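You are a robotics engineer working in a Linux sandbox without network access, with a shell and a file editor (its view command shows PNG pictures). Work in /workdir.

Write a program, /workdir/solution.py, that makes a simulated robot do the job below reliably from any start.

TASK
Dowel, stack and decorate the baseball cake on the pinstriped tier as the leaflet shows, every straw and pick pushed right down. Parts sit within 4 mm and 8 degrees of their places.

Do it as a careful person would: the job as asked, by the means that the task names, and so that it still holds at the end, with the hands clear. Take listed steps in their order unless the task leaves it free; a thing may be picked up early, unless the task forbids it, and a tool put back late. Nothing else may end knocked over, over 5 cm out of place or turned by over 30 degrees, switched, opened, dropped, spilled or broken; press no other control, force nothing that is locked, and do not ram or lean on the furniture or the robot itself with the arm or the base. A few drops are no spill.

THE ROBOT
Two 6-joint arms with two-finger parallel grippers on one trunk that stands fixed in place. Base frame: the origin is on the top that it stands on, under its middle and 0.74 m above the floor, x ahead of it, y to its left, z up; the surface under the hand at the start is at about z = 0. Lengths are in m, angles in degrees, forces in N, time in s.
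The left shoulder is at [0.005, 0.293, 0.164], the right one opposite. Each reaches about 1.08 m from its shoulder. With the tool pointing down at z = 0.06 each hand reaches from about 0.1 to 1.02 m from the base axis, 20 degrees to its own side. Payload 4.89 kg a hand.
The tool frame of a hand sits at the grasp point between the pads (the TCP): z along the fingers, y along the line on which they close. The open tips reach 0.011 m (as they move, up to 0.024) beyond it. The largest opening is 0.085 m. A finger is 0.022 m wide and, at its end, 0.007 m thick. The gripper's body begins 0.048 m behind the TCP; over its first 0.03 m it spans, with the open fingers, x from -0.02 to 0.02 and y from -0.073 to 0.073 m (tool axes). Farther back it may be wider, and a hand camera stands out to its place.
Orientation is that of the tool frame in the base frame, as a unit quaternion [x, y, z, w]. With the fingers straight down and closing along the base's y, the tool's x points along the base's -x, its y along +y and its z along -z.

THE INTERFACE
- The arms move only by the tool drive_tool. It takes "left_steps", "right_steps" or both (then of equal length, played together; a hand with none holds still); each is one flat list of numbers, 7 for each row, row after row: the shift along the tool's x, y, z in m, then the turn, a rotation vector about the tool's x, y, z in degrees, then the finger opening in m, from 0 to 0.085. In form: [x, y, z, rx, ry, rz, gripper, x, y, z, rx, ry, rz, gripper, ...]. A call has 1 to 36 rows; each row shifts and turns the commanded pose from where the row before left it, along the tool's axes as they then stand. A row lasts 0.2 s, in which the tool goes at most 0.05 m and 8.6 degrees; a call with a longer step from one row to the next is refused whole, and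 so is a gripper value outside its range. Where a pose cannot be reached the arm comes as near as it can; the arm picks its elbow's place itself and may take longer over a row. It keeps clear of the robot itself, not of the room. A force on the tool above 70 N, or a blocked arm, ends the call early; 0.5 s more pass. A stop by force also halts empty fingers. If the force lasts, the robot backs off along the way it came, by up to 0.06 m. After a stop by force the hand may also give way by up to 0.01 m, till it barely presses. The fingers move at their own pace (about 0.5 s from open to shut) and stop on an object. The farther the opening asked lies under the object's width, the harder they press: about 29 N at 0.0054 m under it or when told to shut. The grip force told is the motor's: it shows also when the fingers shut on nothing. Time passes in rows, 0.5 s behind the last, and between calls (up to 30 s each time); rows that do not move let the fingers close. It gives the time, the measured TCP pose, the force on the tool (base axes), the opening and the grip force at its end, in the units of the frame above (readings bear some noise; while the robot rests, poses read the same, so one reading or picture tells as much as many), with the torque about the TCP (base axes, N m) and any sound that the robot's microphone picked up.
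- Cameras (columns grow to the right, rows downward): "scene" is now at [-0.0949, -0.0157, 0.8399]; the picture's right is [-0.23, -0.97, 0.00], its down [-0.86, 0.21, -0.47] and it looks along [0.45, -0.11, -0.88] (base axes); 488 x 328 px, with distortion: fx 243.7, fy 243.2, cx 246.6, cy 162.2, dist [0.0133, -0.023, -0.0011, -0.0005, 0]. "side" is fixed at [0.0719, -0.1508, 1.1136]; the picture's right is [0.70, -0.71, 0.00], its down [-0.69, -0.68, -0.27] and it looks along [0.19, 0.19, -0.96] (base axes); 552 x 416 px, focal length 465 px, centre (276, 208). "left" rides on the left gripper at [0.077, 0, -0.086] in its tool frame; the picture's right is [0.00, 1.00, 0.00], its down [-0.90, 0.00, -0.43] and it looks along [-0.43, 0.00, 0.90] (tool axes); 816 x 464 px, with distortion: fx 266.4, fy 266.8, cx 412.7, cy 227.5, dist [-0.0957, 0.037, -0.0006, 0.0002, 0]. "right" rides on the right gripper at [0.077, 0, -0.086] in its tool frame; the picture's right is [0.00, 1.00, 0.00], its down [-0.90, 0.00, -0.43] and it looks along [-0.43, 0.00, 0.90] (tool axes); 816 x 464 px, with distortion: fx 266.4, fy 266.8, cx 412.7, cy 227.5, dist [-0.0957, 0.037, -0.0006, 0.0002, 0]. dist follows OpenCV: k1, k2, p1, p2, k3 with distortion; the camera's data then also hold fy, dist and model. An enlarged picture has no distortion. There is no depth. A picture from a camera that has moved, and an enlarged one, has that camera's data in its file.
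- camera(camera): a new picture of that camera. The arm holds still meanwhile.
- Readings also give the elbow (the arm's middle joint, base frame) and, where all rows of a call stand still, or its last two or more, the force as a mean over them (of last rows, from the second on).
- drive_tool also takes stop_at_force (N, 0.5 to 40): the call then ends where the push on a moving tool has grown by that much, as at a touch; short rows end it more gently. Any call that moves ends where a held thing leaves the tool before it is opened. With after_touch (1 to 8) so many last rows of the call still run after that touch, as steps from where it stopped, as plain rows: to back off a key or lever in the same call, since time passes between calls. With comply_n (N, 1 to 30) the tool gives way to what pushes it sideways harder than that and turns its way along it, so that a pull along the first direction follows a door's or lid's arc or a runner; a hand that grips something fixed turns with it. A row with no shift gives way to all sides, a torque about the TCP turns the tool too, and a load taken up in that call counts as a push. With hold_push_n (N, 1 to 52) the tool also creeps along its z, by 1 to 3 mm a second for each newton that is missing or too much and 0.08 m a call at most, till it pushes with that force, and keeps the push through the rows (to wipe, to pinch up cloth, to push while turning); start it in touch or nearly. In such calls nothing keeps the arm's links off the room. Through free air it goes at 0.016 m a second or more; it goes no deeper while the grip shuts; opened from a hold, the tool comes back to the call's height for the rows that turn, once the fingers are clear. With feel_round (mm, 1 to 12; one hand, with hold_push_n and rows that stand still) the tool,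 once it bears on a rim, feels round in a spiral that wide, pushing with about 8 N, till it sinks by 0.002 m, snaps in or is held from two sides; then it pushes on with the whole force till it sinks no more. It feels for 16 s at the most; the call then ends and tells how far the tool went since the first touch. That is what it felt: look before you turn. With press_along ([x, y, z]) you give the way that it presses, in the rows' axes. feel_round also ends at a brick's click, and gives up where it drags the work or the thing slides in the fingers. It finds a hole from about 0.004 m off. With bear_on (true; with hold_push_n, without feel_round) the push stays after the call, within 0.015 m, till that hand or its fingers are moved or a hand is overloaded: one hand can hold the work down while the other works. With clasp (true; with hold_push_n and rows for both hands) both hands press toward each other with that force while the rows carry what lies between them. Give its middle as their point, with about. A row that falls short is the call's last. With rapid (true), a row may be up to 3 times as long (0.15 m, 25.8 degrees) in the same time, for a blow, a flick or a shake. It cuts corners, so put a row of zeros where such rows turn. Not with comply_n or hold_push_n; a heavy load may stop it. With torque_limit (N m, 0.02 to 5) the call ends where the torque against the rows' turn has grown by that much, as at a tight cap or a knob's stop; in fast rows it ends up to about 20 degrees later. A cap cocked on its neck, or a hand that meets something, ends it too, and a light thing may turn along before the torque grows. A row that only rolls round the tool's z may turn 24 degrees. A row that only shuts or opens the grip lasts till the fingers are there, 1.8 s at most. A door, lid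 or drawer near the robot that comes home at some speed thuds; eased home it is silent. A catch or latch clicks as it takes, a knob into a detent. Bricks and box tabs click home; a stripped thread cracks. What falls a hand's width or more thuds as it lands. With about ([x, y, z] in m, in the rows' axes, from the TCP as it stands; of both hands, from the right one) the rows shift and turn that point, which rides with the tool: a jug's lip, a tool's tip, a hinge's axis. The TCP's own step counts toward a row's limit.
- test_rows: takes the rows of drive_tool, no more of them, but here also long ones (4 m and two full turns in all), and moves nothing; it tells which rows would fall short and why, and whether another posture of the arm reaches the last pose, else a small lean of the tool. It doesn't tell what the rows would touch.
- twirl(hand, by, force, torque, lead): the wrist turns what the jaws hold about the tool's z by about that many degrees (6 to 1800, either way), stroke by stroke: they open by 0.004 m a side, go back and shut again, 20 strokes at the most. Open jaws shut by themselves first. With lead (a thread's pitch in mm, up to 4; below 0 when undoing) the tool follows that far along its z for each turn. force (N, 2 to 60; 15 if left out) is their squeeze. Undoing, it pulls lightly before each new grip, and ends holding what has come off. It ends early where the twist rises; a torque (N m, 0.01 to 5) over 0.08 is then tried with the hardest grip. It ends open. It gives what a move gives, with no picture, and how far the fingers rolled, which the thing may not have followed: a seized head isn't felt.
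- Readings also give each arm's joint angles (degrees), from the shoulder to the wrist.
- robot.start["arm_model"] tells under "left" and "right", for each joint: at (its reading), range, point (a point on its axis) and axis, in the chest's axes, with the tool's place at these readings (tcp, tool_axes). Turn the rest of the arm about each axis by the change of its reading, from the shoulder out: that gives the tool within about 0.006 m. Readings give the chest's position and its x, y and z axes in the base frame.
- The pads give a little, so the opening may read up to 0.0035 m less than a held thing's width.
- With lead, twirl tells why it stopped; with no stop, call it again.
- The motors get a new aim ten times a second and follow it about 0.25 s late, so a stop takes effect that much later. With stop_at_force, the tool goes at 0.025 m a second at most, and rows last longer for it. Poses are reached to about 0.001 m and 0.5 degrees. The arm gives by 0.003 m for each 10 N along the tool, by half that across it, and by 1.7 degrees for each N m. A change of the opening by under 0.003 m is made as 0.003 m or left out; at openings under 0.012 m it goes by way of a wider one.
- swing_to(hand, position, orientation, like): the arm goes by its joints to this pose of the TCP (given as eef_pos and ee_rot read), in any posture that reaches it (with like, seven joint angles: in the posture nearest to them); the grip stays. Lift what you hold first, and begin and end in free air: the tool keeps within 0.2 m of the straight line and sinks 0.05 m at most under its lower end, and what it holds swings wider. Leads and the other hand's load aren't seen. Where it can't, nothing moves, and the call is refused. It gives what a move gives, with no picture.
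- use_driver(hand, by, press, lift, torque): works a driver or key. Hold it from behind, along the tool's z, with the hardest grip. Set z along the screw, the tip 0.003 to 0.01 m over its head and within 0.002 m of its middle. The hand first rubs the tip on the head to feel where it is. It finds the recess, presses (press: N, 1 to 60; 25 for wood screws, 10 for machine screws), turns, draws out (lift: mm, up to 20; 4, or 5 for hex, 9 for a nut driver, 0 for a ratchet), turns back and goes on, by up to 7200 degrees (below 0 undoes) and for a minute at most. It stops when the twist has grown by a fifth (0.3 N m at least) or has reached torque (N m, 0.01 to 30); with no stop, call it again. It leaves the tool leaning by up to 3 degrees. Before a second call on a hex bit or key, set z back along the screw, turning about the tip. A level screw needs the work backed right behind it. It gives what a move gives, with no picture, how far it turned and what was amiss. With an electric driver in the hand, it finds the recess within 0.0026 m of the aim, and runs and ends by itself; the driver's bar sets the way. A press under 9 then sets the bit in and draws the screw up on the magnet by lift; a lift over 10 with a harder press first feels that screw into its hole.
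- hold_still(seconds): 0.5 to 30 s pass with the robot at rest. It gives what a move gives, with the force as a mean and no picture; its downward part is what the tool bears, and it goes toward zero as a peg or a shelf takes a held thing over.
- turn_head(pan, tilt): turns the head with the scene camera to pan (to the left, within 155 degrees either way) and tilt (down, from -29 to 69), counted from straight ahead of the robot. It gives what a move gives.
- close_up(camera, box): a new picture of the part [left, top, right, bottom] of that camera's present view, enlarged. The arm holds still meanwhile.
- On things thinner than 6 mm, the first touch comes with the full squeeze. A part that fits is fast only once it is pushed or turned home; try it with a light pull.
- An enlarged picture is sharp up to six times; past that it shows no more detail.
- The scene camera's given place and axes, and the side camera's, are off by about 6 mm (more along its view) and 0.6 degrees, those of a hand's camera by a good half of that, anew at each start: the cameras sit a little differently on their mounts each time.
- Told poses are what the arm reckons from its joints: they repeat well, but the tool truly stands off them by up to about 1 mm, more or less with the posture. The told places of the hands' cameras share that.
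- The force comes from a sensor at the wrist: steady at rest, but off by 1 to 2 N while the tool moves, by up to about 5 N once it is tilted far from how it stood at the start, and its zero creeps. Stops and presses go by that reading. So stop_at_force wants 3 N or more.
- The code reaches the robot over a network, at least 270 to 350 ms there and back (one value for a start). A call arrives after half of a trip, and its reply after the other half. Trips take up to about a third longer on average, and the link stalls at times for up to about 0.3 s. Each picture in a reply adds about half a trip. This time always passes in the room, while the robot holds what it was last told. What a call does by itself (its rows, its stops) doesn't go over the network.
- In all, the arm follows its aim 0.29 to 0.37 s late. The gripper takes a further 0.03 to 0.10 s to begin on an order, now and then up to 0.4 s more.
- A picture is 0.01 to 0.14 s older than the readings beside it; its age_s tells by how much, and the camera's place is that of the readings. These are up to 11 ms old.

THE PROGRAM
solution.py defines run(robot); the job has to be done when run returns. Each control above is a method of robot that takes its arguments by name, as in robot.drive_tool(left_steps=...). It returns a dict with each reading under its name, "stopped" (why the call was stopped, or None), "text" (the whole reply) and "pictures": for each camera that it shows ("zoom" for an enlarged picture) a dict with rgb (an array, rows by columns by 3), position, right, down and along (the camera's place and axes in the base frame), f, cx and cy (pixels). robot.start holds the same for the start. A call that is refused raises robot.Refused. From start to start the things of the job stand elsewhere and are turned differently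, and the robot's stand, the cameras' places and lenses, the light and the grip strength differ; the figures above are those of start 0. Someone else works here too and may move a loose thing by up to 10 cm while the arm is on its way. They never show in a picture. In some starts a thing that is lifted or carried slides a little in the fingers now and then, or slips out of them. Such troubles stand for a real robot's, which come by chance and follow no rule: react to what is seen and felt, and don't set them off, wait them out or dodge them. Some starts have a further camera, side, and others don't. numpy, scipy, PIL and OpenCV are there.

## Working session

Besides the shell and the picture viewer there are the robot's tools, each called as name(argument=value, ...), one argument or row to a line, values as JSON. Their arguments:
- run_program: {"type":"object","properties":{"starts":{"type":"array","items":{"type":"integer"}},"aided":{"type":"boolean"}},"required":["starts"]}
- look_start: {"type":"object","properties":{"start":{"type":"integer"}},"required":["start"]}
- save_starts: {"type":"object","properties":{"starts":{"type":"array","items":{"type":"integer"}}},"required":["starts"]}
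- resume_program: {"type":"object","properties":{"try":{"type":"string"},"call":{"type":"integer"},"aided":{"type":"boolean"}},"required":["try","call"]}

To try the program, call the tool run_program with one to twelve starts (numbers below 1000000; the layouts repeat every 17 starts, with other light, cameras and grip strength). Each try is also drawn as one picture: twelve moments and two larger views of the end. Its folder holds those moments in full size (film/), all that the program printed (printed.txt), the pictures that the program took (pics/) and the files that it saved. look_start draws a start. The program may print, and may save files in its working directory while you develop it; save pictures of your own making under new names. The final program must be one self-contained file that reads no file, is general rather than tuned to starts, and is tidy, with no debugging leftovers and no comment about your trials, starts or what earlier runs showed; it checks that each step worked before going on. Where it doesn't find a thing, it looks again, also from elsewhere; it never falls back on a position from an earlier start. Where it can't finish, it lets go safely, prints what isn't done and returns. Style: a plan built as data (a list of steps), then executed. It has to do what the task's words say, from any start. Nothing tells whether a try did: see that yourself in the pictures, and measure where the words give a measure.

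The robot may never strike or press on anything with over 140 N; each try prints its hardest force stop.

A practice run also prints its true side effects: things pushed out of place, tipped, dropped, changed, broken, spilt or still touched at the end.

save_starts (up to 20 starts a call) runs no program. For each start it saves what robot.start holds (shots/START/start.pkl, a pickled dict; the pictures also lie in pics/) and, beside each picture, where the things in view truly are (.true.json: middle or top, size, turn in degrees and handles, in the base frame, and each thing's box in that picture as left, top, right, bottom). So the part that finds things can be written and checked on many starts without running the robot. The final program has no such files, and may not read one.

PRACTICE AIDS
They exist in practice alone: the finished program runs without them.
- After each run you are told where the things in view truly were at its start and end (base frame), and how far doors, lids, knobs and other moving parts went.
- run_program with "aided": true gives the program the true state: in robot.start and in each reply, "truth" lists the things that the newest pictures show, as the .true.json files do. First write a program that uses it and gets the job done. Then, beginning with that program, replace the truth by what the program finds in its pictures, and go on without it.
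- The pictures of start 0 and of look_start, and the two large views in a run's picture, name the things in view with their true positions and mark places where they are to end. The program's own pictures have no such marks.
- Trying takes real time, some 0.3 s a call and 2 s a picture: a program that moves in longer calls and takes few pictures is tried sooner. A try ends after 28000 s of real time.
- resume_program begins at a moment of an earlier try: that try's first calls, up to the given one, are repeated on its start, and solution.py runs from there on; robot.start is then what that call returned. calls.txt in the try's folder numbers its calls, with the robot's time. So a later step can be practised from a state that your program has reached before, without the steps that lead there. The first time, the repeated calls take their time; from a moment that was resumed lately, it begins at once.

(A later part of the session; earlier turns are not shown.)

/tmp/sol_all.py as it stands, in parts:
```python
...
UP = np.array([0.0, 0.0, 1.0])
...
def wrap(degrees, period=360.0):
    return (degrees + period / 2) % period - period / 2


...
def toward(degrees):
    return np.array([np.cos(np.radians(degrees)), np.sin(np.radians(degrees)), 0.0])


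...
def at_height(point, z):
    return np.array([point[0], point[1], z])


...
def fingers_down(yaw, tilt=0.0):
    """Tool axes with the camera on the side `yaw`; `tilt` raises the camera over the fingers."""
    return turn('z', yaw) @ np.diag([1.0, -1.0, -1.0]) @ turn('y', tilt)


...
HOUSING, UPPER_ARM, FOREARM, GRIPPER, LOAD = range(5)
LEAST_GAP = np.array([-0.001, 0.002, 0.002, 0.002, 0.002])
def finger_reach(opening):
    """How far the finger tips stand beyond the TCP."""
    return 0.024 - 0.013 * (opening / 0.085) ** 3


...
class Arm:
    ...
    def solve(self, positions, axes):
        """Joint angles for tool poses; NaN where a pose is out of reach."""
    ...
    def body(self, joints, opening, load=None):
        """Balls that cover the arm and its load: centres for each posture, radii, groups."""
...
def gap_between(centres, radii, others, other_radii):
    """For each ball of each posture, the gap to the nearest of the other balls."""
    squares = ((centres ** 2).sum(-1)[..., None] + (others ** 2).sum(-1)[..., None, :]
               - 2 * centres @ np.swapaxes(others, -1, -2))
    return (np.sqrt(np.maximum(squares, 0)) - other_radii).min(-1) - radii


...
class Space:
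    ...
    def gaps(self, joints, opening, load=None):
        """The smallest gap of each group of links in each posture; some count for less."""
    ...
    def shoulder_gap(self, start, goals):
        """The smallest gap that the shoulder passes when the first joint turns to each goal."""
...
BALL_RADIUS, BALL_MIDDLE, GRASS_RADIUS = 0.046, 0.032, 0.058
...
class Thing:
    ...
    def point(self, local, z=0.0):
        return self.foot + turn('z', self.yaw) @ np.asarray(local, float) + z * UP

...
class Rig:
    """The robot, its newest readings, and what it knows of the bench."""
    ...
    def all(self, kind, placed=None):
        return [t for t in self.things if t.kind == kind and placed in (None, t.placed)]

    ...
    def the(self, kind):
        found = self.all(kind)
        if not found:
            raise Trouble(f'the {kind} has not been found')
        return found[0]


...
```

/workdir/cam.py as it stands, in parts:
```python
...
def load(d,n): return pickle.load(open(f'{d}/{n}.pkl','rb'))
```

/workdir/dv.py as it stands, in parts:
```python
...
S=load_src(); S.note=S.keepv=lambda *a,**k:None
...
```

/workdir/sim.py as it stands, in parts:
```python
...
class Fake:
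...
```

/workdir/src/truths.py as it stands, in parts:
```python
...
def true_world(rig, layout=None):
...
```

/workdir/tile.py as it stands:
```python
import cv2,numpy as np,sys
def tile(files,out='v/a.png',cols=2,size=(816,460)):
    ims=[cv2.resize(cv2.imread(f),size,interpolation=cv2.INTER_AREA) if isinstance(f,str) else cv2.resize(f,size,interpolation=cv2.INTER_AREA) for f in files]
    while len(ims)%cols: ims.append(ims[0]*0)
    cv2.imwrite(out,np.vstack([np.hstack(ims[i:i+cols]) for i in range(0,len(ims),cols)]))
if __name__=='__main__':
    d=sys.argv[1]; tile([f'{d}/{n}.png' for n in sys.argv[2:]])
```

```bash
cd /workdir; for d in runs/025*; do echo $d; cat $d/log.txt | sed 's/None //g; s/  */ /g'; done
```

```text
runs/025_start1
 158 rod [z150 [1 1 1]] [z150 [ 1 -1 0]] [z150 [ 0 0 -1]] [z150 [-1 -1 -1]] [z150 [ 1 0 -4]] [z150 [-1 0 0]] [z150 [ 0 -1 0]] [z149 [1 0 0]]
 555 1N 13N 12N 13N 13N 13N 13N 13N 12N 13N 10N 13N 13N 13N 13N 12N
runs/025_start19
 158 rod [z149 [ 0 0 -1]] [z150 [0 0 1]] [z150 [-1 0 -1]] [z150 [-1 0 0]] [z150 [0 1 0]] [z150 [-1 1 0]] [z150 [0 0 0]] [z150 [0 0 0]]
 483 13N 12N 12N 12N 11N 12N 11N[up z17 75.3 0N] 12N 12N 12N 10N[up z20 75.9 0N] 10N 12N 10N[up z44 75.3 0N] 10N[up z17 75.3 0N] 10N[up z49 75.3 0N]
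runs/025_start24
 152 rod [z150 [ 1 0 -5]] [z150 [1 0 0]] [z150 [ 1 -1 0]] [z150 [1 0 0]] [z150 [2 1 0]] [z150 [1 0 1]] [z150 [1 0 0]] [z150 [1 0 0]]
 515 14N 16N[up z74 75.7 0N] 16N[up z56 75.7 0N] 15N 16N[down z19 75.7 2N] 16N 16N 16N 16N[down z11 75.7 1N] 17N 16N 14N 15N 16N 16N 15N
runs/025_start26
 158 rod [z150 [1 0 0]] [z149 [0 0 0]] [z150 [0 0 0]] [z150 [0 0 0]] [z150 [ 0 1 -1]] [z150 [0 0 0]] [z150 [2 0 0]] [z150 [-1 0 1]]
 536 17N 17N[up z113 76.0 0N] 16N 17N 19N 18N[up z76 76.0 0N] 16N 15N 15N 15N 17N[up z21 75.6 0N] 17N 17N 17N[up z81 75.6 0N] 15N 15N
runs/025_start28
 150 rod [z150 [0 0 0]] [z150 [ 1 0 -1]] [z150 [1 0 0]] [z150 [ 1 0 -1]] [z150 [0 0 0]] [z150 [0 0 1]] [z150 [1 0 0]] [z149 [0 1 0]]
 523 14N 13N 14N 15N 15N 14N[up z108 75.6 0N] 14N 13N 15N 13N 14N 15N 14N 14N 13N 14N
runs/025_start39
 158 rod [z150 [1 0 0]] [z149 [ 2 1 -1]] [z150 [0 0 0]] [z150 [ 0 -1 0]] [z150 [ 1 -1 1]] [z151 [1 1 0]] [z149 [ 1 1 -4]] [z150 [0 0 0]]
 548 14N 14N 12N 15N 13N 15N 12N 14N 14N[up z83 75.2 0N] 15N 13N 14N 13N 14N 13N 14N[up z83 76.5 0N]
```

```bash
cd /workdir; cat > src/p8_grass.py <<'E'


# ---------------------------------------------------------------- the grass tier

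CLASP_OPENING, CLASP_PUSH, STAND_OFF = 0.07, 6.0, 0.012
CLASP_LEANS = (34, 30, 38, 44, 52, -12, -22)
CARRY_HEIGHT = 0.215


@dataclass(frozen=True)
class Side:
    """How one hand's open fingers lie against the grass tier."""
    azimuth: float
    lean: float         # outward; above 0 with the camera on the inside, else on the outside

    def pose(self, foot, twist=0.0, stand_off=0.0):
        sine, cosine = np.sin(np.radians(abs(self.lean))), np.cos(np.radians(self.lean))
        reach, azimuth = finger_reach(CLASP_OPENING), self.azimuth + twist
        radius = np.sqrt(GRASS_RADIUS ** 2 - CLASP_OPENING ** 2 / 4) + reach * sine + 0.011 * cosine - 0.004
        height = 0.044 + reach * cosine - 0.011 * sine
        return (foot + (radius + stand_off) * toward(azimuth) + height * UP,
                fingers_down(azimuth + 180 * (self.lean > 0), self.lean))

    def postures(self, arm, stations):
        return arm.solve(*map(np.array, zip(*(self.pose(*station) for station in stations))))


def clasp_stations(start, goal, twist):
    """The tier's way as (foot, twist, stand-off of the hands)."""
    high = [at_height(foot, CARRY_HEIGHT) for foot in (start, goal)]
    return [(start, 0, STAND_OFF), (start, 0, 0), (start + 0.08 * UP, 0, STAND_OFF),
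            *((high[0] + share * (high[1] - high[0]), share * twist, 0) for share in np.linspace(0, 1, 5)),
            (goal + 0.05 * UP, twist, STAND_OFF), (goal, twist, 0), (goal, twist, STAND_OFF)]


def crowding(gap):
    """The cost of tight gaps; inf if one is too tight."""
    cost = ((np.maximum(0.015 - gap, 0) / 0.005) ** 2).sum(-1)
    return np.where((gap < LEAST_GAP + 0.0005).any(-1), np.inf, cost)


def plan_clasp(rig, grass, goal, twist):
    """The best way to carry the tier between both hands, as (cost, sides, twist), or None."""
    stations, options = clasp_stations(grass.foot, goal, twist), []
    for hand, offset in zip(rig.hands, (0, 180)):
        sides = [Side(azimuth + offset, lean) for azimuth in range(0, 360, 6) for lean in CLASP_LEANS]
        joints = np.array([side.postures(hand.arm, stations) for side in sides])
        fluent = np.flatnonzero(abs(np.diff(joints, axis=1)).max((1, 2)) < 60)
        space = hand.space([grass], partner=False)
        gap = space.gaps(joints[fluent].reshape(-1, 6), CLASP_OPENING).reshape(-1, len(stations), LOAD + 1).min(1)
        gap[:, HOUSING] = np.minimum(gap[:, HOUSING], space.shoulder_gap(hand.joints[0], joints[fluent, -1, 0]))
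        cost = crowding(gap) + np.maximum(25 - joints[fluent, :, 2].min(1), 0) / 5
        options.append([(c + 3 * (sides[i].lean < 0) + abs(abs(sides[i].lean) - 36) / 20, sides[i], joints[i])
                        for c, i in zip(cost, fluent) if np.isfinite(c)])
    pairs = [(a, b) for a, b in itertools.product(*options)
             if b[1].azimuth - a[1].azimuth == 180 and max(a[1].lean, b[1].lean) > 0]
    best = None
    for a, b in sorted(pairs, key=lambda pair: pair[0][0] + pair[1][0]):
        if best and best[0] <= a[0] + b[0]:
            break
        bodies = [hand.arm.body(option[2], CLASP_OPENING)[:2] for hand, option in zip(rig.hands, (a, b))]
        gap = gap_between(*bodies[0], *bodies[1]).min()
        cost = a[0] + b[0] + (max(0.03 - gap, 0) / 0.01) ** 2
        if gap > 0.008 and (best is None or cost < best[0]):
            best = (cost, (a[1], b[1]), twist)
    return best
E
cat > t_cl.py <<'E'
from dv import *
import time,sys
exec(open('src/truths.py').read(),S.__dict__)
LEAF={4:0.526,8:0.526,12:0.48}
def mk(n,s=None):
    st=pickle.load(open(f'shots/{n if s is None else s}/start.pkl','rb')); rig=S.Rig(sim.Fake(st,S.Arm)); S.true_world(rig,n)
    if n in LEAF: rig.room.leaflet_foot=LEAF[n]-0.003
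    return rig
def dowel(rig):
    b=rig.the('base')
    for t,h in zip(rig.all('long straw'),S.STRAW_HOLES): t.foot=b.point(h,0.012); t.on=b
    r=rig.the('rod'); r.foot=b.foot+0.012*S.UP; r.on=b
if __name__=='__main__':
  for n,to in [(n,None) for n in range(17)]+[(4,(0.373,-0.5)),(8,(0.385,-0.47)),(12,(0.36,-0.555)),(4,(0.39,-0.43)),(8,(0.395,-0.425)),(12,(0.355,-0.431))]:
    rig=mk(n); b,g=rig.the('base'),rig.the('grass')
    if to: b.foot=np.array([*to,0])
    dowel(rig); t0=time.time(); d=S.wrap(b.yaw-g.yaw,120); out=[]
    for tw_ in ([d,d-np.sign(d)*120] if abs(d)>30 else [d]):
        p=S.plan_clasp(rig,g,b.top,tw_); out.append(p and 'c%.1f az%d l%d,%d tw%d'%(p[0],p[1][0].azimuth,p[1][0].lean,p[1][1].lean,p[2]))
    print(n,to,out,'%.1fs'%(time.time()-t0))
E
python t_cl.py
```

```text
0 None ['c4.3 az126 l-12,34 tw2'] 1.4s
1 None ['c4.7 az132 l-12,30 tw-7'] 1.2s
2 None [None] 1.0s
3 None [None] 1.0s
4 None [None] 0.8s
5 None ['c5.6 az102 l-12,30 tw-2'] 1.0s
6 None ['c7.7 az114 l-12,34 tw42', None] 1.8s
7 None ['c4.3 az114 l-12,34 tw-3'] 1.0s
8 None ['c11.9 az96 l-12,30 tw-9'] 1.3s
9 None ['c6.4 az144 l-12,30 tw3'] 1.5s
10 None ['c4.3 az36 l34,-12 tw57', 'c0.6 az204 l34,30 tw-63'] 2.6s
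11 None ['c4.8 az144 l-12,30 tw15'] 1.0s
12 None [None] 0.8s
13 None [None] 0.8s
14 None ['c4.3 az120 l-12,34 tw3'] 1.4s
15 None ['c1.5 az186 l34,30 tw-8'] 1.4s
16 None ['c4.3 az120 l-12,34 tw-5'] 1.2s
4 (0.373, -0.5) ['c11.8 az78 l-22,34 tw-8'] 1.0s
8 (0.385, -0.47) ['c11.9 az96 l-12,34 tw-9'] 1.0s
12 (0.36, -0.555) [None] 0.8s
4 (0.39, -0.43) ['c4.4 az120 l-12,34 tw-8'] 0.9s
8 (0.395, -0.425) [None] 0.9s
12 (0.355, -0.431) ['c10.7 az54 l30,-12 tw1'] 0.8s
```

```bash
cd /workdir; cat > t_cl2.py <<'E'
from t_cl import *
def diag(n,to=None,leans=(30,38,52,-12,-22)):
    rig=mk(n); b,g=rig.the('base'),rig.the('grass')
    if to: b.foot=np.array([*to,0])
    dowel(rig); d=S.wrap(b.yaw-g.yaw,120); st=S.clasp_stations(g.foot,b.top,d); print('layout',n,to,'g',g.foot[:2],'b',b.foot[:2],rig.room)
    for hand,off in zip(rig.hands,(0,180)):
        for lean in leans:
            row=''
            for az in range(0,360,6):
                q=S.Side(az+off,lean).postures(hand.arm,st); ok=np.isfinite(q).all(1)
                if not ok.all(): row+='r' if not ok[:5].all() else 'R'; continue
                if abs(np.diff(q,axis=0)).max()>60: row+='j'; continue
                sp=hand.space([g],False); gap=sp.gaps(q,0.07); bad=gap<S.LEAST_GAP+0.0005
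                if bad.any():
                    i,k=np.argwhere(bad)[0]; row+=('huagl' if i<5 else 'HUAGL')[k]
                elif sp.shoulder_gap(hand.joints[0],q[-1:,0])[0]<0: row+='S'
                else: row+=str(min(9,int(gap[:,1:4].min()*500)))
            print('%5s %3d %s'%(hand.name,lean,row))
print('          '+''.join('%-5d'%a for a in range(0,360,30)))
for a in eval(sys.argv[1]): diag(*a)
E
python t_cl2.py "[(2,),(3,),(13,),(12,(0.36,-0.555))]"
```

```text
          0    30   60   90   120  150  180  210  240  270  300  330  
layout 2 None g [0.44  0.161] b [ 0.353 -0.121] Room(right_wall=np.float64(-0.611), back_wall=0.7, leaflet_foot=np.float64(0.532), leaflet_end=np.float64(-0.191), neighbour=np.float64(0.253))
 left  30 aaaaaagggggggggggaaaaaaRrrrrra888865557999999999999862gaaaaa
 left  38 aaaaaaaaagaaaaaaaaaaarrrrrrrra22223445773ggg2799997RRRaaaaaa
 left  52 aaaaaaaaaaaaaaaaaahrrrrrrrrrraaaagggg22ggaaaagRRRRRRRRRRRRRa
 left -12 gggggggggggggggggggggggggggg269999866689999999999999RRRrrrrr
 left -22 ggggggggggggggggggggaaaaaaaaa19988765673ggggg1799994RRrrrrrr
right  30 8731aaRrraaaaaaaa6999862gaaaaaaarrrrrrrrrrrrrrrgggggggggggg5
right  38 22AAaaRrrRRaaaaaaa69741aaaaaaaarrrrrrrrrrrrrrrrrraagggggggg2
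right  52 gaaaRRRrrrRRRRaaaa44aaaaaaaaarrrrrrrrrrrrrrrrrrrrraaaggggggg
right -12 999986668999999999999972gggggggggggRrrrrgggggggggggggggggg26
right -22 998871aaaaaaagg1799994ggggggggggggRrrrrrrrrrgggggggggggggg15
layout 3 None g [0.345 0.266] b [ 0.362 -0.035] Room(right_wall=np.float64(-0.525), back_wall=0.7, leaflet_foot=np.float64(0.517), leaflet_end=np.float64(-0.10500000000000001), neighbour=np.float64(0.36394564304418175))
 left  30 953gggggggghhhhhhhrrrrrrrrrrrrrrrrr6668999999999999999999999
 left  38 341ggggggghhhhhhhhrrrrrrrrrrrrrrrrr5568999984213799999999864
 left  52 aaaaaaagahhhhhhhhhrrrrrrrrrrrrrrrrr12234583gaaaag29995aaaaaa
 left -12 rr52gggggggggggggggggrrrrrrrrrrr55677899999999999999RRRRrrrr
 left -22 rr4gggggggggghhhhhhrrrrrrrrrrrrrrr5767899983gggg289RRRRrrrrr
right  30 AAAAARRRrrraaaaaaaaa79999999999rrrrrrrrrrrrrrrrrrrrruuuuug3A
right  38 AAAAARRRrrraaaaaaaaaa79999963arrrrrrrrrrrrrrrrrrrrrrruuuuuuA
right  52 uuugARRRrrrraaaaaaaaaa95aaaaarrrrrrrrrrrrrrrrrrrrrrrrruuuuuu
right -12 AAAAAAAAAAAAA246899999999999999952gRRrrrrrrrrrrgggggggggg253
right -22 AAAAAAAAAAaaaaaaag28999999999998rrrrrrrrrrrrrrrrrrrggggggg4A
layout 13 None g [0.386 0.207] b [ 0.266 -0.079] Room(right_wall=np.float64(-0.569), back_wall=0.7, leaflet_foot=np.float64(0.478), leaflet_end=np.float64(-0.14900000000000002), neighbour=np.float64(0.3097595122678489))
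 left  30 aaaaaagggggggggggggrrrrrrrrrrrr89999999999999999999862gaaaaa
 left  38 aaaaaaaaaggaaaahhhhrrrrrrrrrrrrr29999999756899999974aaaaaaaa
 left  52 aaaaaaaaaaaahhhhhhrrrrrrrrrrrrrra167994gaaag179994aaaaaaaaaa
 left -12 ggggggggggggggg2gggggggggg14899999999999999999999RRRRRrrrrrr
 left -22 rggggggggggggggggggggrrrrrrrrr9999999995222489999RRRRRrrrrrr
right  30 UUAAAaRrrraaaaaa89999862gaaaaaaarrrrrrrrrrrrrrrrrggggggggAAU
right  38 UUAAaaRrrrRRaaaa1999741aaaaaaaarrrrrrrrrrrrrrrrrrrggggggggAU
right  52 gaaaRRRrrrrRRRaaaa44aaaaaaaaaarrrrrrrrrrrrrrrrrrrrrruuuuuugU
right -12 AAAAAAAAAAAAA14899999972gggggggggggRRrrrrgggg2ggggggggggAAAA
right -22 UUAAAAAAAAAA2489999994ggggggggaaaaRrrrrrrrrrrrrggggggggggAAA
layout 12 (0.36, -0.555) g [ 0.382 -0.194] b [ 0.36  -0.555] Room(right_wall=np.float64(-0.921), back_wall=0.7, leaflet_foot=0.477, leaflet_end=np.float64(-0.501), neighbour=np.float64(-0.04087383456443309))
 left  30 rrRRRRRRRRRRRaaaaaRRrrrRRRRRRRRRRRRRRRrrrrrrrrrrrrrrrrrrrrrr
 left  38 rrRRRRRRRRRaaaaaaaRRrrraaRRRRRRRRRRRRrrrrrrrrrrrrrrrrrrrrrrr
 left  52 rrrRRRRRRaaaaaaaaaRRrrraaaaRRRRRRRRRRrrrrrrrrrrrrrrrrrrrrrrr
 left -12 RRRRRRRRRRRRRRRRRRRRRRRRRRRRRRRRRRRRRRRRRrrrrrrrrrrrrrrrrrrR
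 left -22 rRRRRRRRRRRRRRRRRRRRRRRRRRRRRRRRRRRRRRRrrrrrrrrrrrrrrrrrrrrr
right  30 rrrrrrrrrrrr999999999974gaaaaaaaaaaag46655666666655RRRRRRRRR
right  38 rrrrrrrrrrrrr9999999852aaaaaaaaaaaaaaa2gggggggggggRRRRRRRRRr
right  52 rrrrrrrrrrrrr9999713aaaaaaaaaaaaaaaaaaaaagaaaaaaRRRRRRRRRRRr
right -12 UUUUUUU2699999999999RRRRRRRRrrrrrrrgg38999999999997UUUUUUUUU
right -22 RRrrrrrrrr8999999999RRRRRRRRrrrrrrrgggg566666666662UURRRRRRR
```

```bash
cd /workdir && ls -la src && cat src/p1_arm.py src/p2_kit.py
```

```text
total 124
drwxr-xr-x 2 agent agent  4096 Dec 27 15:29 .
drwxr-xr-x 8 agent agent  4096 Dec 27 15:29 ..
-rw-r--r-- 1 agent agent  1690 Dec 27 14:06 dev.py
-rw-r--r-- 1 agent agent 13802 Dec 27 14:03 p1_arm.py
-rw-r--r-- 1 agent agent  4269 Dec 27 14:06 p2_kit.py
-rw-r--r-- 1 agent agent 14902 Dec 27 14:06 p3_motion.py
-rw-r--r-- 1 agent agent  6419 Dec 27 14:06 p4_view.py
-rw-r--r-- 1 agent agent 18300 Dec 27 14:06 p5_find.py
-rw-r--r-- 1 agent agent  8580 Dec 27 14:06 p6_survey.py
-rw-r--r-- 1 agent agent  5383 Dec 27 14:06 p7_sticks.py
-rw-r--r-- 1 agent agent  3479 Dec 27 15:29 p8_grass.py
-rw-r--r-- 1 agent agent 17880 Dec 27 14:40 truths.py
import itertools
from dataclasses import astuple, dataclass, field, replace
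from functools import cached_property

import cv2
import numpy as np
from scipy.optimize import least_squares, linear_sum_assignment
from scipy.signal import find_peaks
from scipy.spatial.transform import Rotation

UP = np.array([0.0, 0.0, 1.0])


class Trouble(Exception):
    """A step did not work out."""


# ---------------------------------------------------------------- geometry

def wrap(degrees, period=360.0):
    return (degrees + period / 2) % period - period / 2


def heading(vector):
    return float(np.degrees(np.arctan2(vector[1], vector[0])))


def toward(degrees):
    return np.array([np.cos(np.radians(degrees)), np.sin(np.radians(degrees)), 0.0])


def unit(vector):
    return vector / np.linalg.norm(vector, axis=-1, keepdims=True)


def at_height(point, z):
    return np.array([point[0], point[1], z])


def apart(a, b):
    """Distance as seen from above."""
    return float(np.hypot(a[0] - b[0], a[1] - b[1]))


def turn(axis, degrees):
    return Rotation.from_euler(axis, degrees, degrees=True).as_matrix()


def fingers_down(yaw, tilt=0.0):
    """Tool axes with the camera on the side `yaw`; `tilt` raises the camera over the fingers."""
    return turn('z', yaw) @ np.diag([1.0, -1.0, -1.0]) @ turn('y', tilt)


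# ---------------------------------------------------------------- the arms

CAMERA = np.array([0.077, 0.0, -0.086])
HOUSING, UPPER_ARM, FOREARM, GRIPPER, LOAD = range(5)
LEAST_GAP = np.array([-0.001, 0.002, 0.002, 0.002, 0.002])


def finger_reach(opening):
    """How far the finger tips stand beyond the TCP."""
    return 0.024 - 0.013 * (opening / 0.085) ** 3


def gripper_balls(opening):
    """Balls (x, y, z, radius) that cover the gripper, in the tool frame."""
    tip, half = finger_reach(opening), opening / 2
    balls = [(0, 0, -0.065, 0.02), (-0.042, 0, -0.122, 0.02), (0.055, 0, -0.12, 0.022)]
    for side in (1, -1):
        balls += [(0, side * (half + 0.004), tip - 0.009, 0.011),
                  (0, side * (half + 0.005), tip - 0.026, 0.012),
                  (0, side * (half + 0.014), tip - 0.045, 0.018),
                  (0, side * (half / 2 + 0.035), -0.048, 0.019),
                  (0, side * 0.055, -0.073, 0.02), (0, side * 0.027, -0.068, 0.021),
                  (0.02, side * 0.02, -0.103, 0.02), (-0.02, side * 0.02, -0.103, 0.02),
                  (-0.046, side * 0.008, -0.096, 0.016), (0.083, side * 0.009, -0.103, 0.022)]
    return np.array(balls)


class Arm:
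    """Kinematics of one six-joint arm; the left one is the mirror image of the right."""

    SHOULDER = np.array([0.06, -0.42, 0.164])
    UPPER, FORE, SIDE, WRIST, TOOL = 0.425, 0.392, 0.134, 0.1, 0.242
    LOW = np.array([-165.0, -90.0, 10.0, -60.0, 15.0, -171.0])
    HIGH = np.array([165.0, 105.0, 159.0, 265.0, 165.0, 171.0])

    def __init__(self, name):
        self.name = name
        self.mirror = np.array([1.0, 1.0 if name == 'right' else -1.0, 1.0])

    @staticmethod
    def _plane(q1):
        zero = np.zeros_like(q1)
        return (np.stack([np.cos(q1), np.sin(q1), zero], -1),
                np.stack([-np.sin(q1), np.cos(q1), zero], -1))

    @staticmethod
    def _lean(out, angle):
        return np.sin(angle)[:, None] * out + np.cos(angle)[:, None] * UP

    def solve(self, positions, axes):
        """Joint angles for tool poses; NaN where a pose is out of reach."""
        positions = np.atleast_2d(positions) * self.mirror
        axes = np.broadcast_to(axes, (len(positions), 3, 3))
        x, z = axes[:, :, 0] * self.mirror, axes[:, :, 2] * self.mirror
        wrist = positions - self.TOOL * z - self.SHOULDER
        radius = np.hypot(wrist[:, 0], wrist[:, 1])
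        with np.errstate(invalid='ignore', divide='ignore'):
            q1 = np.arctan2(wrist[:, 1], wrist[:, 0]) - np.arcsin(self.SIDE / radius)
            out, side = self._plane(q1)
            q5 = np.arccos((z * side).sum(1))
            pitch = np.arctan2(-(z * out).sum(1), -z[:, 2])
            offset = self._lean(out, pitch + np.pi / 2)
            joint = wrist - self.WRIST * offset
            u, v = (joint * out).sum(1), joint[:, 2]
            q3 = np.arccos((u * u + v * v - self.UPPER ** 2 - self.FORE ** 2)
                           / (2 * self.UPPER * self.FORE))
            q2 = np.arctan2(u, v) - np.arctan2(self.FORE * np.sin(q3),
                                               self.UPPER + self.FORE * np.cos(q3))
            q6 = np.arctan2((x * np.cross(offset, z)).sum(1), -(x * offset).sum(1))
            q = np.degrees(np.stack([q1, q2, q3, q2 + q3 - pitch, q5, q6], 1))
            q[~(((q >= self.LOW) & (q <= self.HIGH)).all(1) & (radius > 0.185))] = np.nan
        return q

    def _chain(self, joints):
        """The links as (from, to, radius, group), and the tool pose, for the right arm."""
        q1, q2, q3, q4, q5, q6 = np.radians(np.atleast_2d(joints)).T
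        out, side = self._plane(q1)
        elbow = self.SHOULDER + self.UPPER * self._lean(out, q2)
        joint = elbow + self.FORE * self._lean(out, q2 + q3)
        offset = self._lean(out, q2 + q3 - q4 + np.pi / 2)
        wrist = joint + self.SIDE * side + self.WRIST * offset
        z = (np.sin(q5)[:, None] * self._lean(out, q2 + q3 - q4 + np.pi)
             + np.cos(q5)[:, None] * side)
        x = np.sin(q6)[:, None] * np.cross(offset, z) - np.cos(q6)[:, None] * offset
        root, top = self.SHOULDER + 0.138 * side, elbow + 0.138 * side
        links = [(self.SHOULDER + 0.05 * side, root, 0.06, 2, HOUSING),
                 (root, root, 0.083, 1, HOUSING),
                 (0.85 * root + 0.15 * top, top, 0.08, 7, UPPER_ARM),
                 (elbow + 0.007 * side, joint + 0.007 * side, 0.06, 9, FOREARM),
                 (joint - 0.01 * side, joint + self.SIDE * side, 0.052, 4, FOREARM),
                 (wrist - 0.11 * offset, wrist + 0.005 * offset, 0.05, 4, FOREARM),
                 (wrist - 0.02 * z, wrist + 0.122 * z, 0.044, 5, GRIPPER)]
        return links, wrist + self.TOOL * z, x, z

    def poses(self, joints):
        _, tcp, x, z = self._chain(joints)
        x, z = x * self.mirror, z * self.mirror
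        return tcp * self.mirror, np.stack([x, np.cross(z, x), z], -1)

    def body(self, joints, opening, load=None):
        """Balls that cover the arm and its load: centres for each posture, radii, groups."""
        links = self._chain(joints)[0]
        tcp, axes = self.poses(joints)
        centres, radii, groups = [], [], []
        for start, end, radius, count, group in links:
            share = np.linspace(0, 1, count)[:, None]
            centres.append((start[:, None] * (1 - share) + end[:, None] * share) * self.mirror)
            radii += [radius] * count
            groups += [group] * count
        for balls, group in ((gripper_balls(opening), GRIPPER), (load, LOAD)):
            if balls is not None:
                centres.append(tcp[:, None] + balls[:, :3] @ axes.transpose(0, 2, 1))
                radii += list(balls[:, 3])
                groups += [group] * len(balls)
        return np.concatenate(centres, 1), np.array(radii), np.array(groups)

    def column(self):
        """The fixed column under the shoulder, as a post."""
        x, y, z = self.SHOULDER * self.mirror
        return post((x, y), 0.066, z + 0.07)


# ---------------------------------------------------------------- the room

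def post(centre, radius, top, foot=0.0, rounding=0.0):
    """An upright cylinder with rounded edges."""
    return (centre[0], centre[1], radius, foot, top, rounding)


def gap_to_posts(points, posts):
    if not len(posts):
        return np.full(points.shape[:-1], np.inf)
    x, y, radius, foot, top, rounding = np.array(posts, np.float32).T
    points = points.astype(np.float32)[..., None]
    across = np.hypot(points[..., 0, :] - x, points[..., 1, :] - y) - radius + rounding
    along = np.maximum(points[..., 2, :] - top, foot - points[..., 2, :]) + rounding
    gap = (np.hypot(np.maximum(across, 0), np.maximum(along, 0))
           + np.minimum(np.maximum(across, along), 0) - rounding)
    return gap.min(-1)


def gap_between(centres, radii, others, other_radii):
    """For each ball of each posture, the gap to the nearest of the other balls."""
    squares = ((centres ** 2).sum(-1)[..., None] + (others ** 2).sum(-1)[..., None, :]
               - 2 * centres @ np.swapaxes(others, -1, -2))
    return (np.sqrt(np.maximum(squares, 0)) - other_radii).min(-1) - radii


MAST = [post((0.0, 0.0), 0.055, 0.1), post((-0.03, 0.0), 0.028, 0.25), post((-0.055, 0.0), 0.032, 0.5),
        post((-0.09, 0.0), 0.035, 0.75), post((-0.1, 0.0), 0.12, 1.0, foot=0.72)]


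@dataclass
class Room:
    """The fixed surroundings, as limits beyond which the bench is not known to be free."""
    right_wall: float = -9.0
    back_wall: float = 0.7
    leaflet_foot: float = 9.0
    leaflet_end: float = -9.0
    neighbour: float = 9.0

    def gap(self, points):
        x, y, z = np.moveaxis(points, -1, 0)
        leaflet = np.maximum.reduce([0.89 * (self.leaflet_foot + 0.5 * z - x), z - 0.27,
                                     self.leaflet_end - y])
        tray = np.maximum.reduce([self.neighbour - y, z - 0.085, 0.2 - x])
        kit = np.maximum.reduce([self.neighbour + 0.15 - y, z - 0.2, 0.22 - x])
        return np.minimum.reduce([z, y - self.right_wall, self.back_wall - x, leaflet, tray, kit])


def densely(path):
    """Postures close together along a path."""
    return np.concatenate([np.linspace(a, b, int(abs(b - a)[:5].max() / 1.5 + abs(b - a)[5] / 8) + 2)
                           for a, b in zip(path, path[1:])])


@dataclass
class Space:
    """Everything that one arm has to keep clear of."""
    arm: Arm
    room: Room
    posts: list
    other: tuple = None

    def gaps(self, joints, opening, load=None):
        """The smallest gap of each group of links in each posture; some count for less."""
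        joints = np.atleast_2d(joints)
        gaps = np.full((len(joints), LOAD + 1), -1.0)
        valid = np.flatnonzero(np.isfinite(joints).all(1))
        for chunk in np.array_split(valid, len(valid) // 300 + 1):
            if len(chunk):
                gaps[chunk] = self._gaps(*self.arm.body(joints[chunk], opening, load))
        return gaps

    def _gaps(self, centres, radii, groups):
        gap = np.minimum(self.room.gap(centres), gap_to_posts(centres, self.posts + MAST)) - radii
        gap[:, groups == HOUSING] *= 2
        if self.other is not None:
            gap = np.minimum(gap, 0.6 * gap_between(centres, radii, *self.other) + 0.004)
        hand, trunk = groups >= GRIPPER, groups <= UPPER_ARM
        own = np.minimum(
            gap_between(centres[:, hand], radii[hand], centres[:, trunk], radii[trunk]),
            gap_to_posts(centres[:, hand], [self.arm.column()]) - radii[hand])
        gap[:, hand] = np.minimum(gap[:, hand], 0.7 * own + 0.004)
        return np.stack([gap[:, groups == g].min(1, initial=1.0) for g in range(LOAD + 1)], 1)

    def shoulder_gap(self, start, goals):
        """The smallest gap that the shoulder passes when the first joint turns to each goal."""
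        turns = np.arange(-180, 181)
        centres, radii, groups = self.arm.body([(start + t, 0, 90, 90, 90, 0) for t in turns], 0.0)
        housing = groups == HOUSING
        gap = 2 * (gap_to_posts(centres[:, housing], self.posts) - radii[housing]).min(1)
        passed = np.r_[np.minimum.accumulate(gap[180::-1])[:0:-1], np.minimum.accumulate(gap[180:])]
        passed = np.where(passed > gap[180] - 0.002, gap, passed)
        return np.interp(np.nan_to_num(goals) - start, turns, passed)

    def route(self, start, goal, opening, load=None):
        """A short list of postures with free straight joint moves between, and its spare room."""
        ends = self.gaps([start, goal], opening, load).min(0)
        wanted = np.minimum(ends - 0.002, [0.015, 0.015, 0.02, 0.025, 0.02])
        legs = {}

        def leg(a, b):
            key = (a.tobytes(), b.tobytes())
            if key not in legs:
                legs[key] = self.gaps(densely([a, b]), opening, load).min(0)
            return legs[key]

        best, best_slack = None, -np.inf
        for path in self._paths(start, goal):
            gaps = np.min([leg(a, b) for a, b in zip(path, path[1:])], axis=0)
            slack = (gaps - wanted)[1:].min() + 0.2 * min(gaps[HOUSING] - wanted[HOUSING], 0)
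            if slack > best_slack and (gaps >= np.minimum(wanted, LEAST_GAP)).all():
                best, best_slack = path, slack
                if slack >= 0:
                    break
        return best, best_slack

    def _paths(self, start, goal):
        """Ways to try, the shortest first: direct, raised at either end, turning separately."""
        paths = []
        for a, b in itertools.product([start] + self._above(start), [goal] + self._above(goal)):
            for middle in ([], [np.r_[b[0], a[1:]]], [np.r_[a[0], b[1:]]], [np.r_[a[:5], b[5]]],
                           [np.r_[b[:5], a[5]]]):
                path = [start, a, *middle, b, goal]
                paths.append([q for i, q in enumerate(path) if i == 0 or q is not path[i - 1]])
        return sorted(paths, key=lambda p: sum(abs(b - a).max() + 5 for a, b in zip(p, p[1:])))

    def _above(self, joints):
        """Postures with the tool higher up than in this one, also drawn in or pushed out."""
        (tcp,), (axes,) = self.arm.poses(joints)
        out = unit(at_height(tcp - self.arm.SHOULDER * self.arm.mirror, 0))
        places = [tcp + rise * UP + shift * out for rise, shift in
                  ((0.06, 0), (0.14, 0), (0.25, 0), (0.1, -0.08), (0.2, -0.2), (0.15, 0.12))]
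        return [q for q in self.arm.solve(places, axes) if np.isfinite(q).all()]


# ---------------------------------------------------------------- the kit

BASE_TOP, GRASS_TOP, BALL_TOP, RACK_TOP = 0.107, 0.062, 0.078, 0.04
TOPS = {'base': BASE_TOP, 'grass': GRASS_TOP, 'ball': BALL_TOP, 'rack': RACK_TOP}
BALL_RADIUS, BALL_MIDDLE, GRASS_RADIUS = 0.046, 0.032, 0.058
RACK_SIZE = (0.189, 0.094)
WIDE_HOLE, NARROW_HOLE, CHAMFER = 0.0063, 0.0033, 0.001


def ring(radius, angles):
    return [radius * toward(angle) for angle in angles]


# Holes in a tier's own frame, whose x points to the front of the cake.
STRAW_HOLES = ring(0.0431, (135, -135, 45, -45))
CANDLE_HOLES = ring(0.086, (0, 32, -32, 64, -64))
PENNANT_HOLES = ring(0.086, (-128, 128))
GRASS_HOLES = ring(0.031, (180, 60, -60))
SLOTS = [np.array([along, across, 0.0]) for across in (0.023, -0.023)
         for along in (-0.069, -0.023, 0.023, 0.069)]


@dataclass
class Stick:
    """A kind of upright part; heights count from its lower end."""
    length: float
    width: float        # between the pads
    stem: float         # radius of the lower end
    racked: float       # height of the lower end in the rack
    sink: float         # how deep it goes into its hole
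    grip: float         # height of the TCP on it
    coloured: list      # points that show its colour
    flat: int = 0       # 0: round; else the angle after which it looks the same again


def upright(low, high):
    return [(0, 0, z) for z in np.linspace(low, high, 6)]


FLAG_CLOTH = [(x, 0, 0.122 + z * (0.055 - x)) for x in (0.012, 0.022, 0.032) for z in (0.0, 0.15)]
STICKS = {
    'long straw': Stick(0.0945, 0.012, 0.006, 0.02, 0.095, 0.0985, upright(0.05, 0.092)),
    'short straw': Stick(0.058, 0.012, 0.006, 0.02, 0.058, 0.062, upright(0.036, 0.056)),
    'rod': Stick(0.187, 0.012, 0.006, 0.005, 0.102, 0.18, upright(0.11, 0.183)),
    'candle': Stick(0.086, 0.013, 0.003, 0.02, 0.03, 0.082, upright(0.05, 0.08)),
    'red pennant': Stick(0.135, 0.006, 0.003, 0.004, 0.03, 0.133, FLAG_CLOTH, 360),
    'yellow pennant': Stick(0.135, 0.006, 0.003, 0.004, 0.03, 0.133, FLAG_CLOTH, 360),
    'star': Stick(0.082, 0.008, 0.003, 0.02, 0.03, 0.076,
                  [(x, 0, 0.062) for x in (-0.012, -0.006, 0, 0.006, 0.012)], 180),
}
RACKS = (['long straw'] * 4 + ['short straw'] * 3 + ['rod'],
         ['candle'] * 5 + ['red pennant', 'yellow pennant', 'star'])

# Rounded upright cylinders (x, y, radius, foot, top, rounding) that cover each thing.
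FLAG = [(0.012, 0, 0.008, 0.11, 0.137, 0), (0.028, 0, 0.008, 0.118, 0.137, 0),
        (0.046, 0, 0.009, 0.125, 0.137, 0)]
SHAPES = {
    'base': [(0, 0, 0.101, 0, BASE_TOP, 0), (0, 0, 0.123, 0, 0.01, 0)],
    'grass': [(0, 0, GRASS_RADIUS, 0, GRASS_TOP, 0), (0, 0, 0.067, 0, 0.008, 0)],
    'ball': [(0, 0, 0.047, -0.015, 0.079, 0.047)],
    'rack': [(slot[0], slot[1], 0.032, 0, RACK_TOP, 0) for slot in SLOTS],
    **{kind: [(0, 0, stick.width / 2, 0, stick.length, 0)] for kind, stick in STICKS.items()},
}
SHAPES['red pennant'] += FLAG
SHAPES['yellow pennant'] += FLAG
SHAPES['star'] += [(side * 0.013, 0, 0.008, 0.043, 0.072, 0) for side in (1, -1)]


@dataclass(eq=False)
class Thing:
    kind: str
    foot: np.ndarray
    yaw: float = 0.0
    on: 'Thing' = None          # the rack or tier that carries it

    @property
    def placed(self):
        return self.on is not None and self.on.kind != 'rack'

    def point(self, local, z=0.0):
        return self.foot + turn('z', self.yaw) @ np.asarray(local, float) + z * UP

    @property
    def top(self):
        return self.point((0, 0, TOPS[self.kind] if self.kind in TOPS else STICKS[self.kind].length))

    def posts(self):
        return [post(self.point((x, y, 0)), radius, self.foot[2] + top, self.foot[2] + foot, rounding)
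                for x, y, radius, foot, top, rounding in SHAPES[self.kind]]

    def as_load(self, position, axes):
        """Balls that cover the thing, in the frame of a tool that holds it at this pose."""
        balls = []
        for x, y, radius, foot, top, _ in self.posts():
            half = min(radius, (top - foot) / 2)
            for z in np.linspace(foot + half, top - half, int((top - foot) / max(radius, 0.012)) + 1):
                balls.append((*(axes.T @ (np.array([x, y, z]) - position)), radius))
        return np.array(balls)
```

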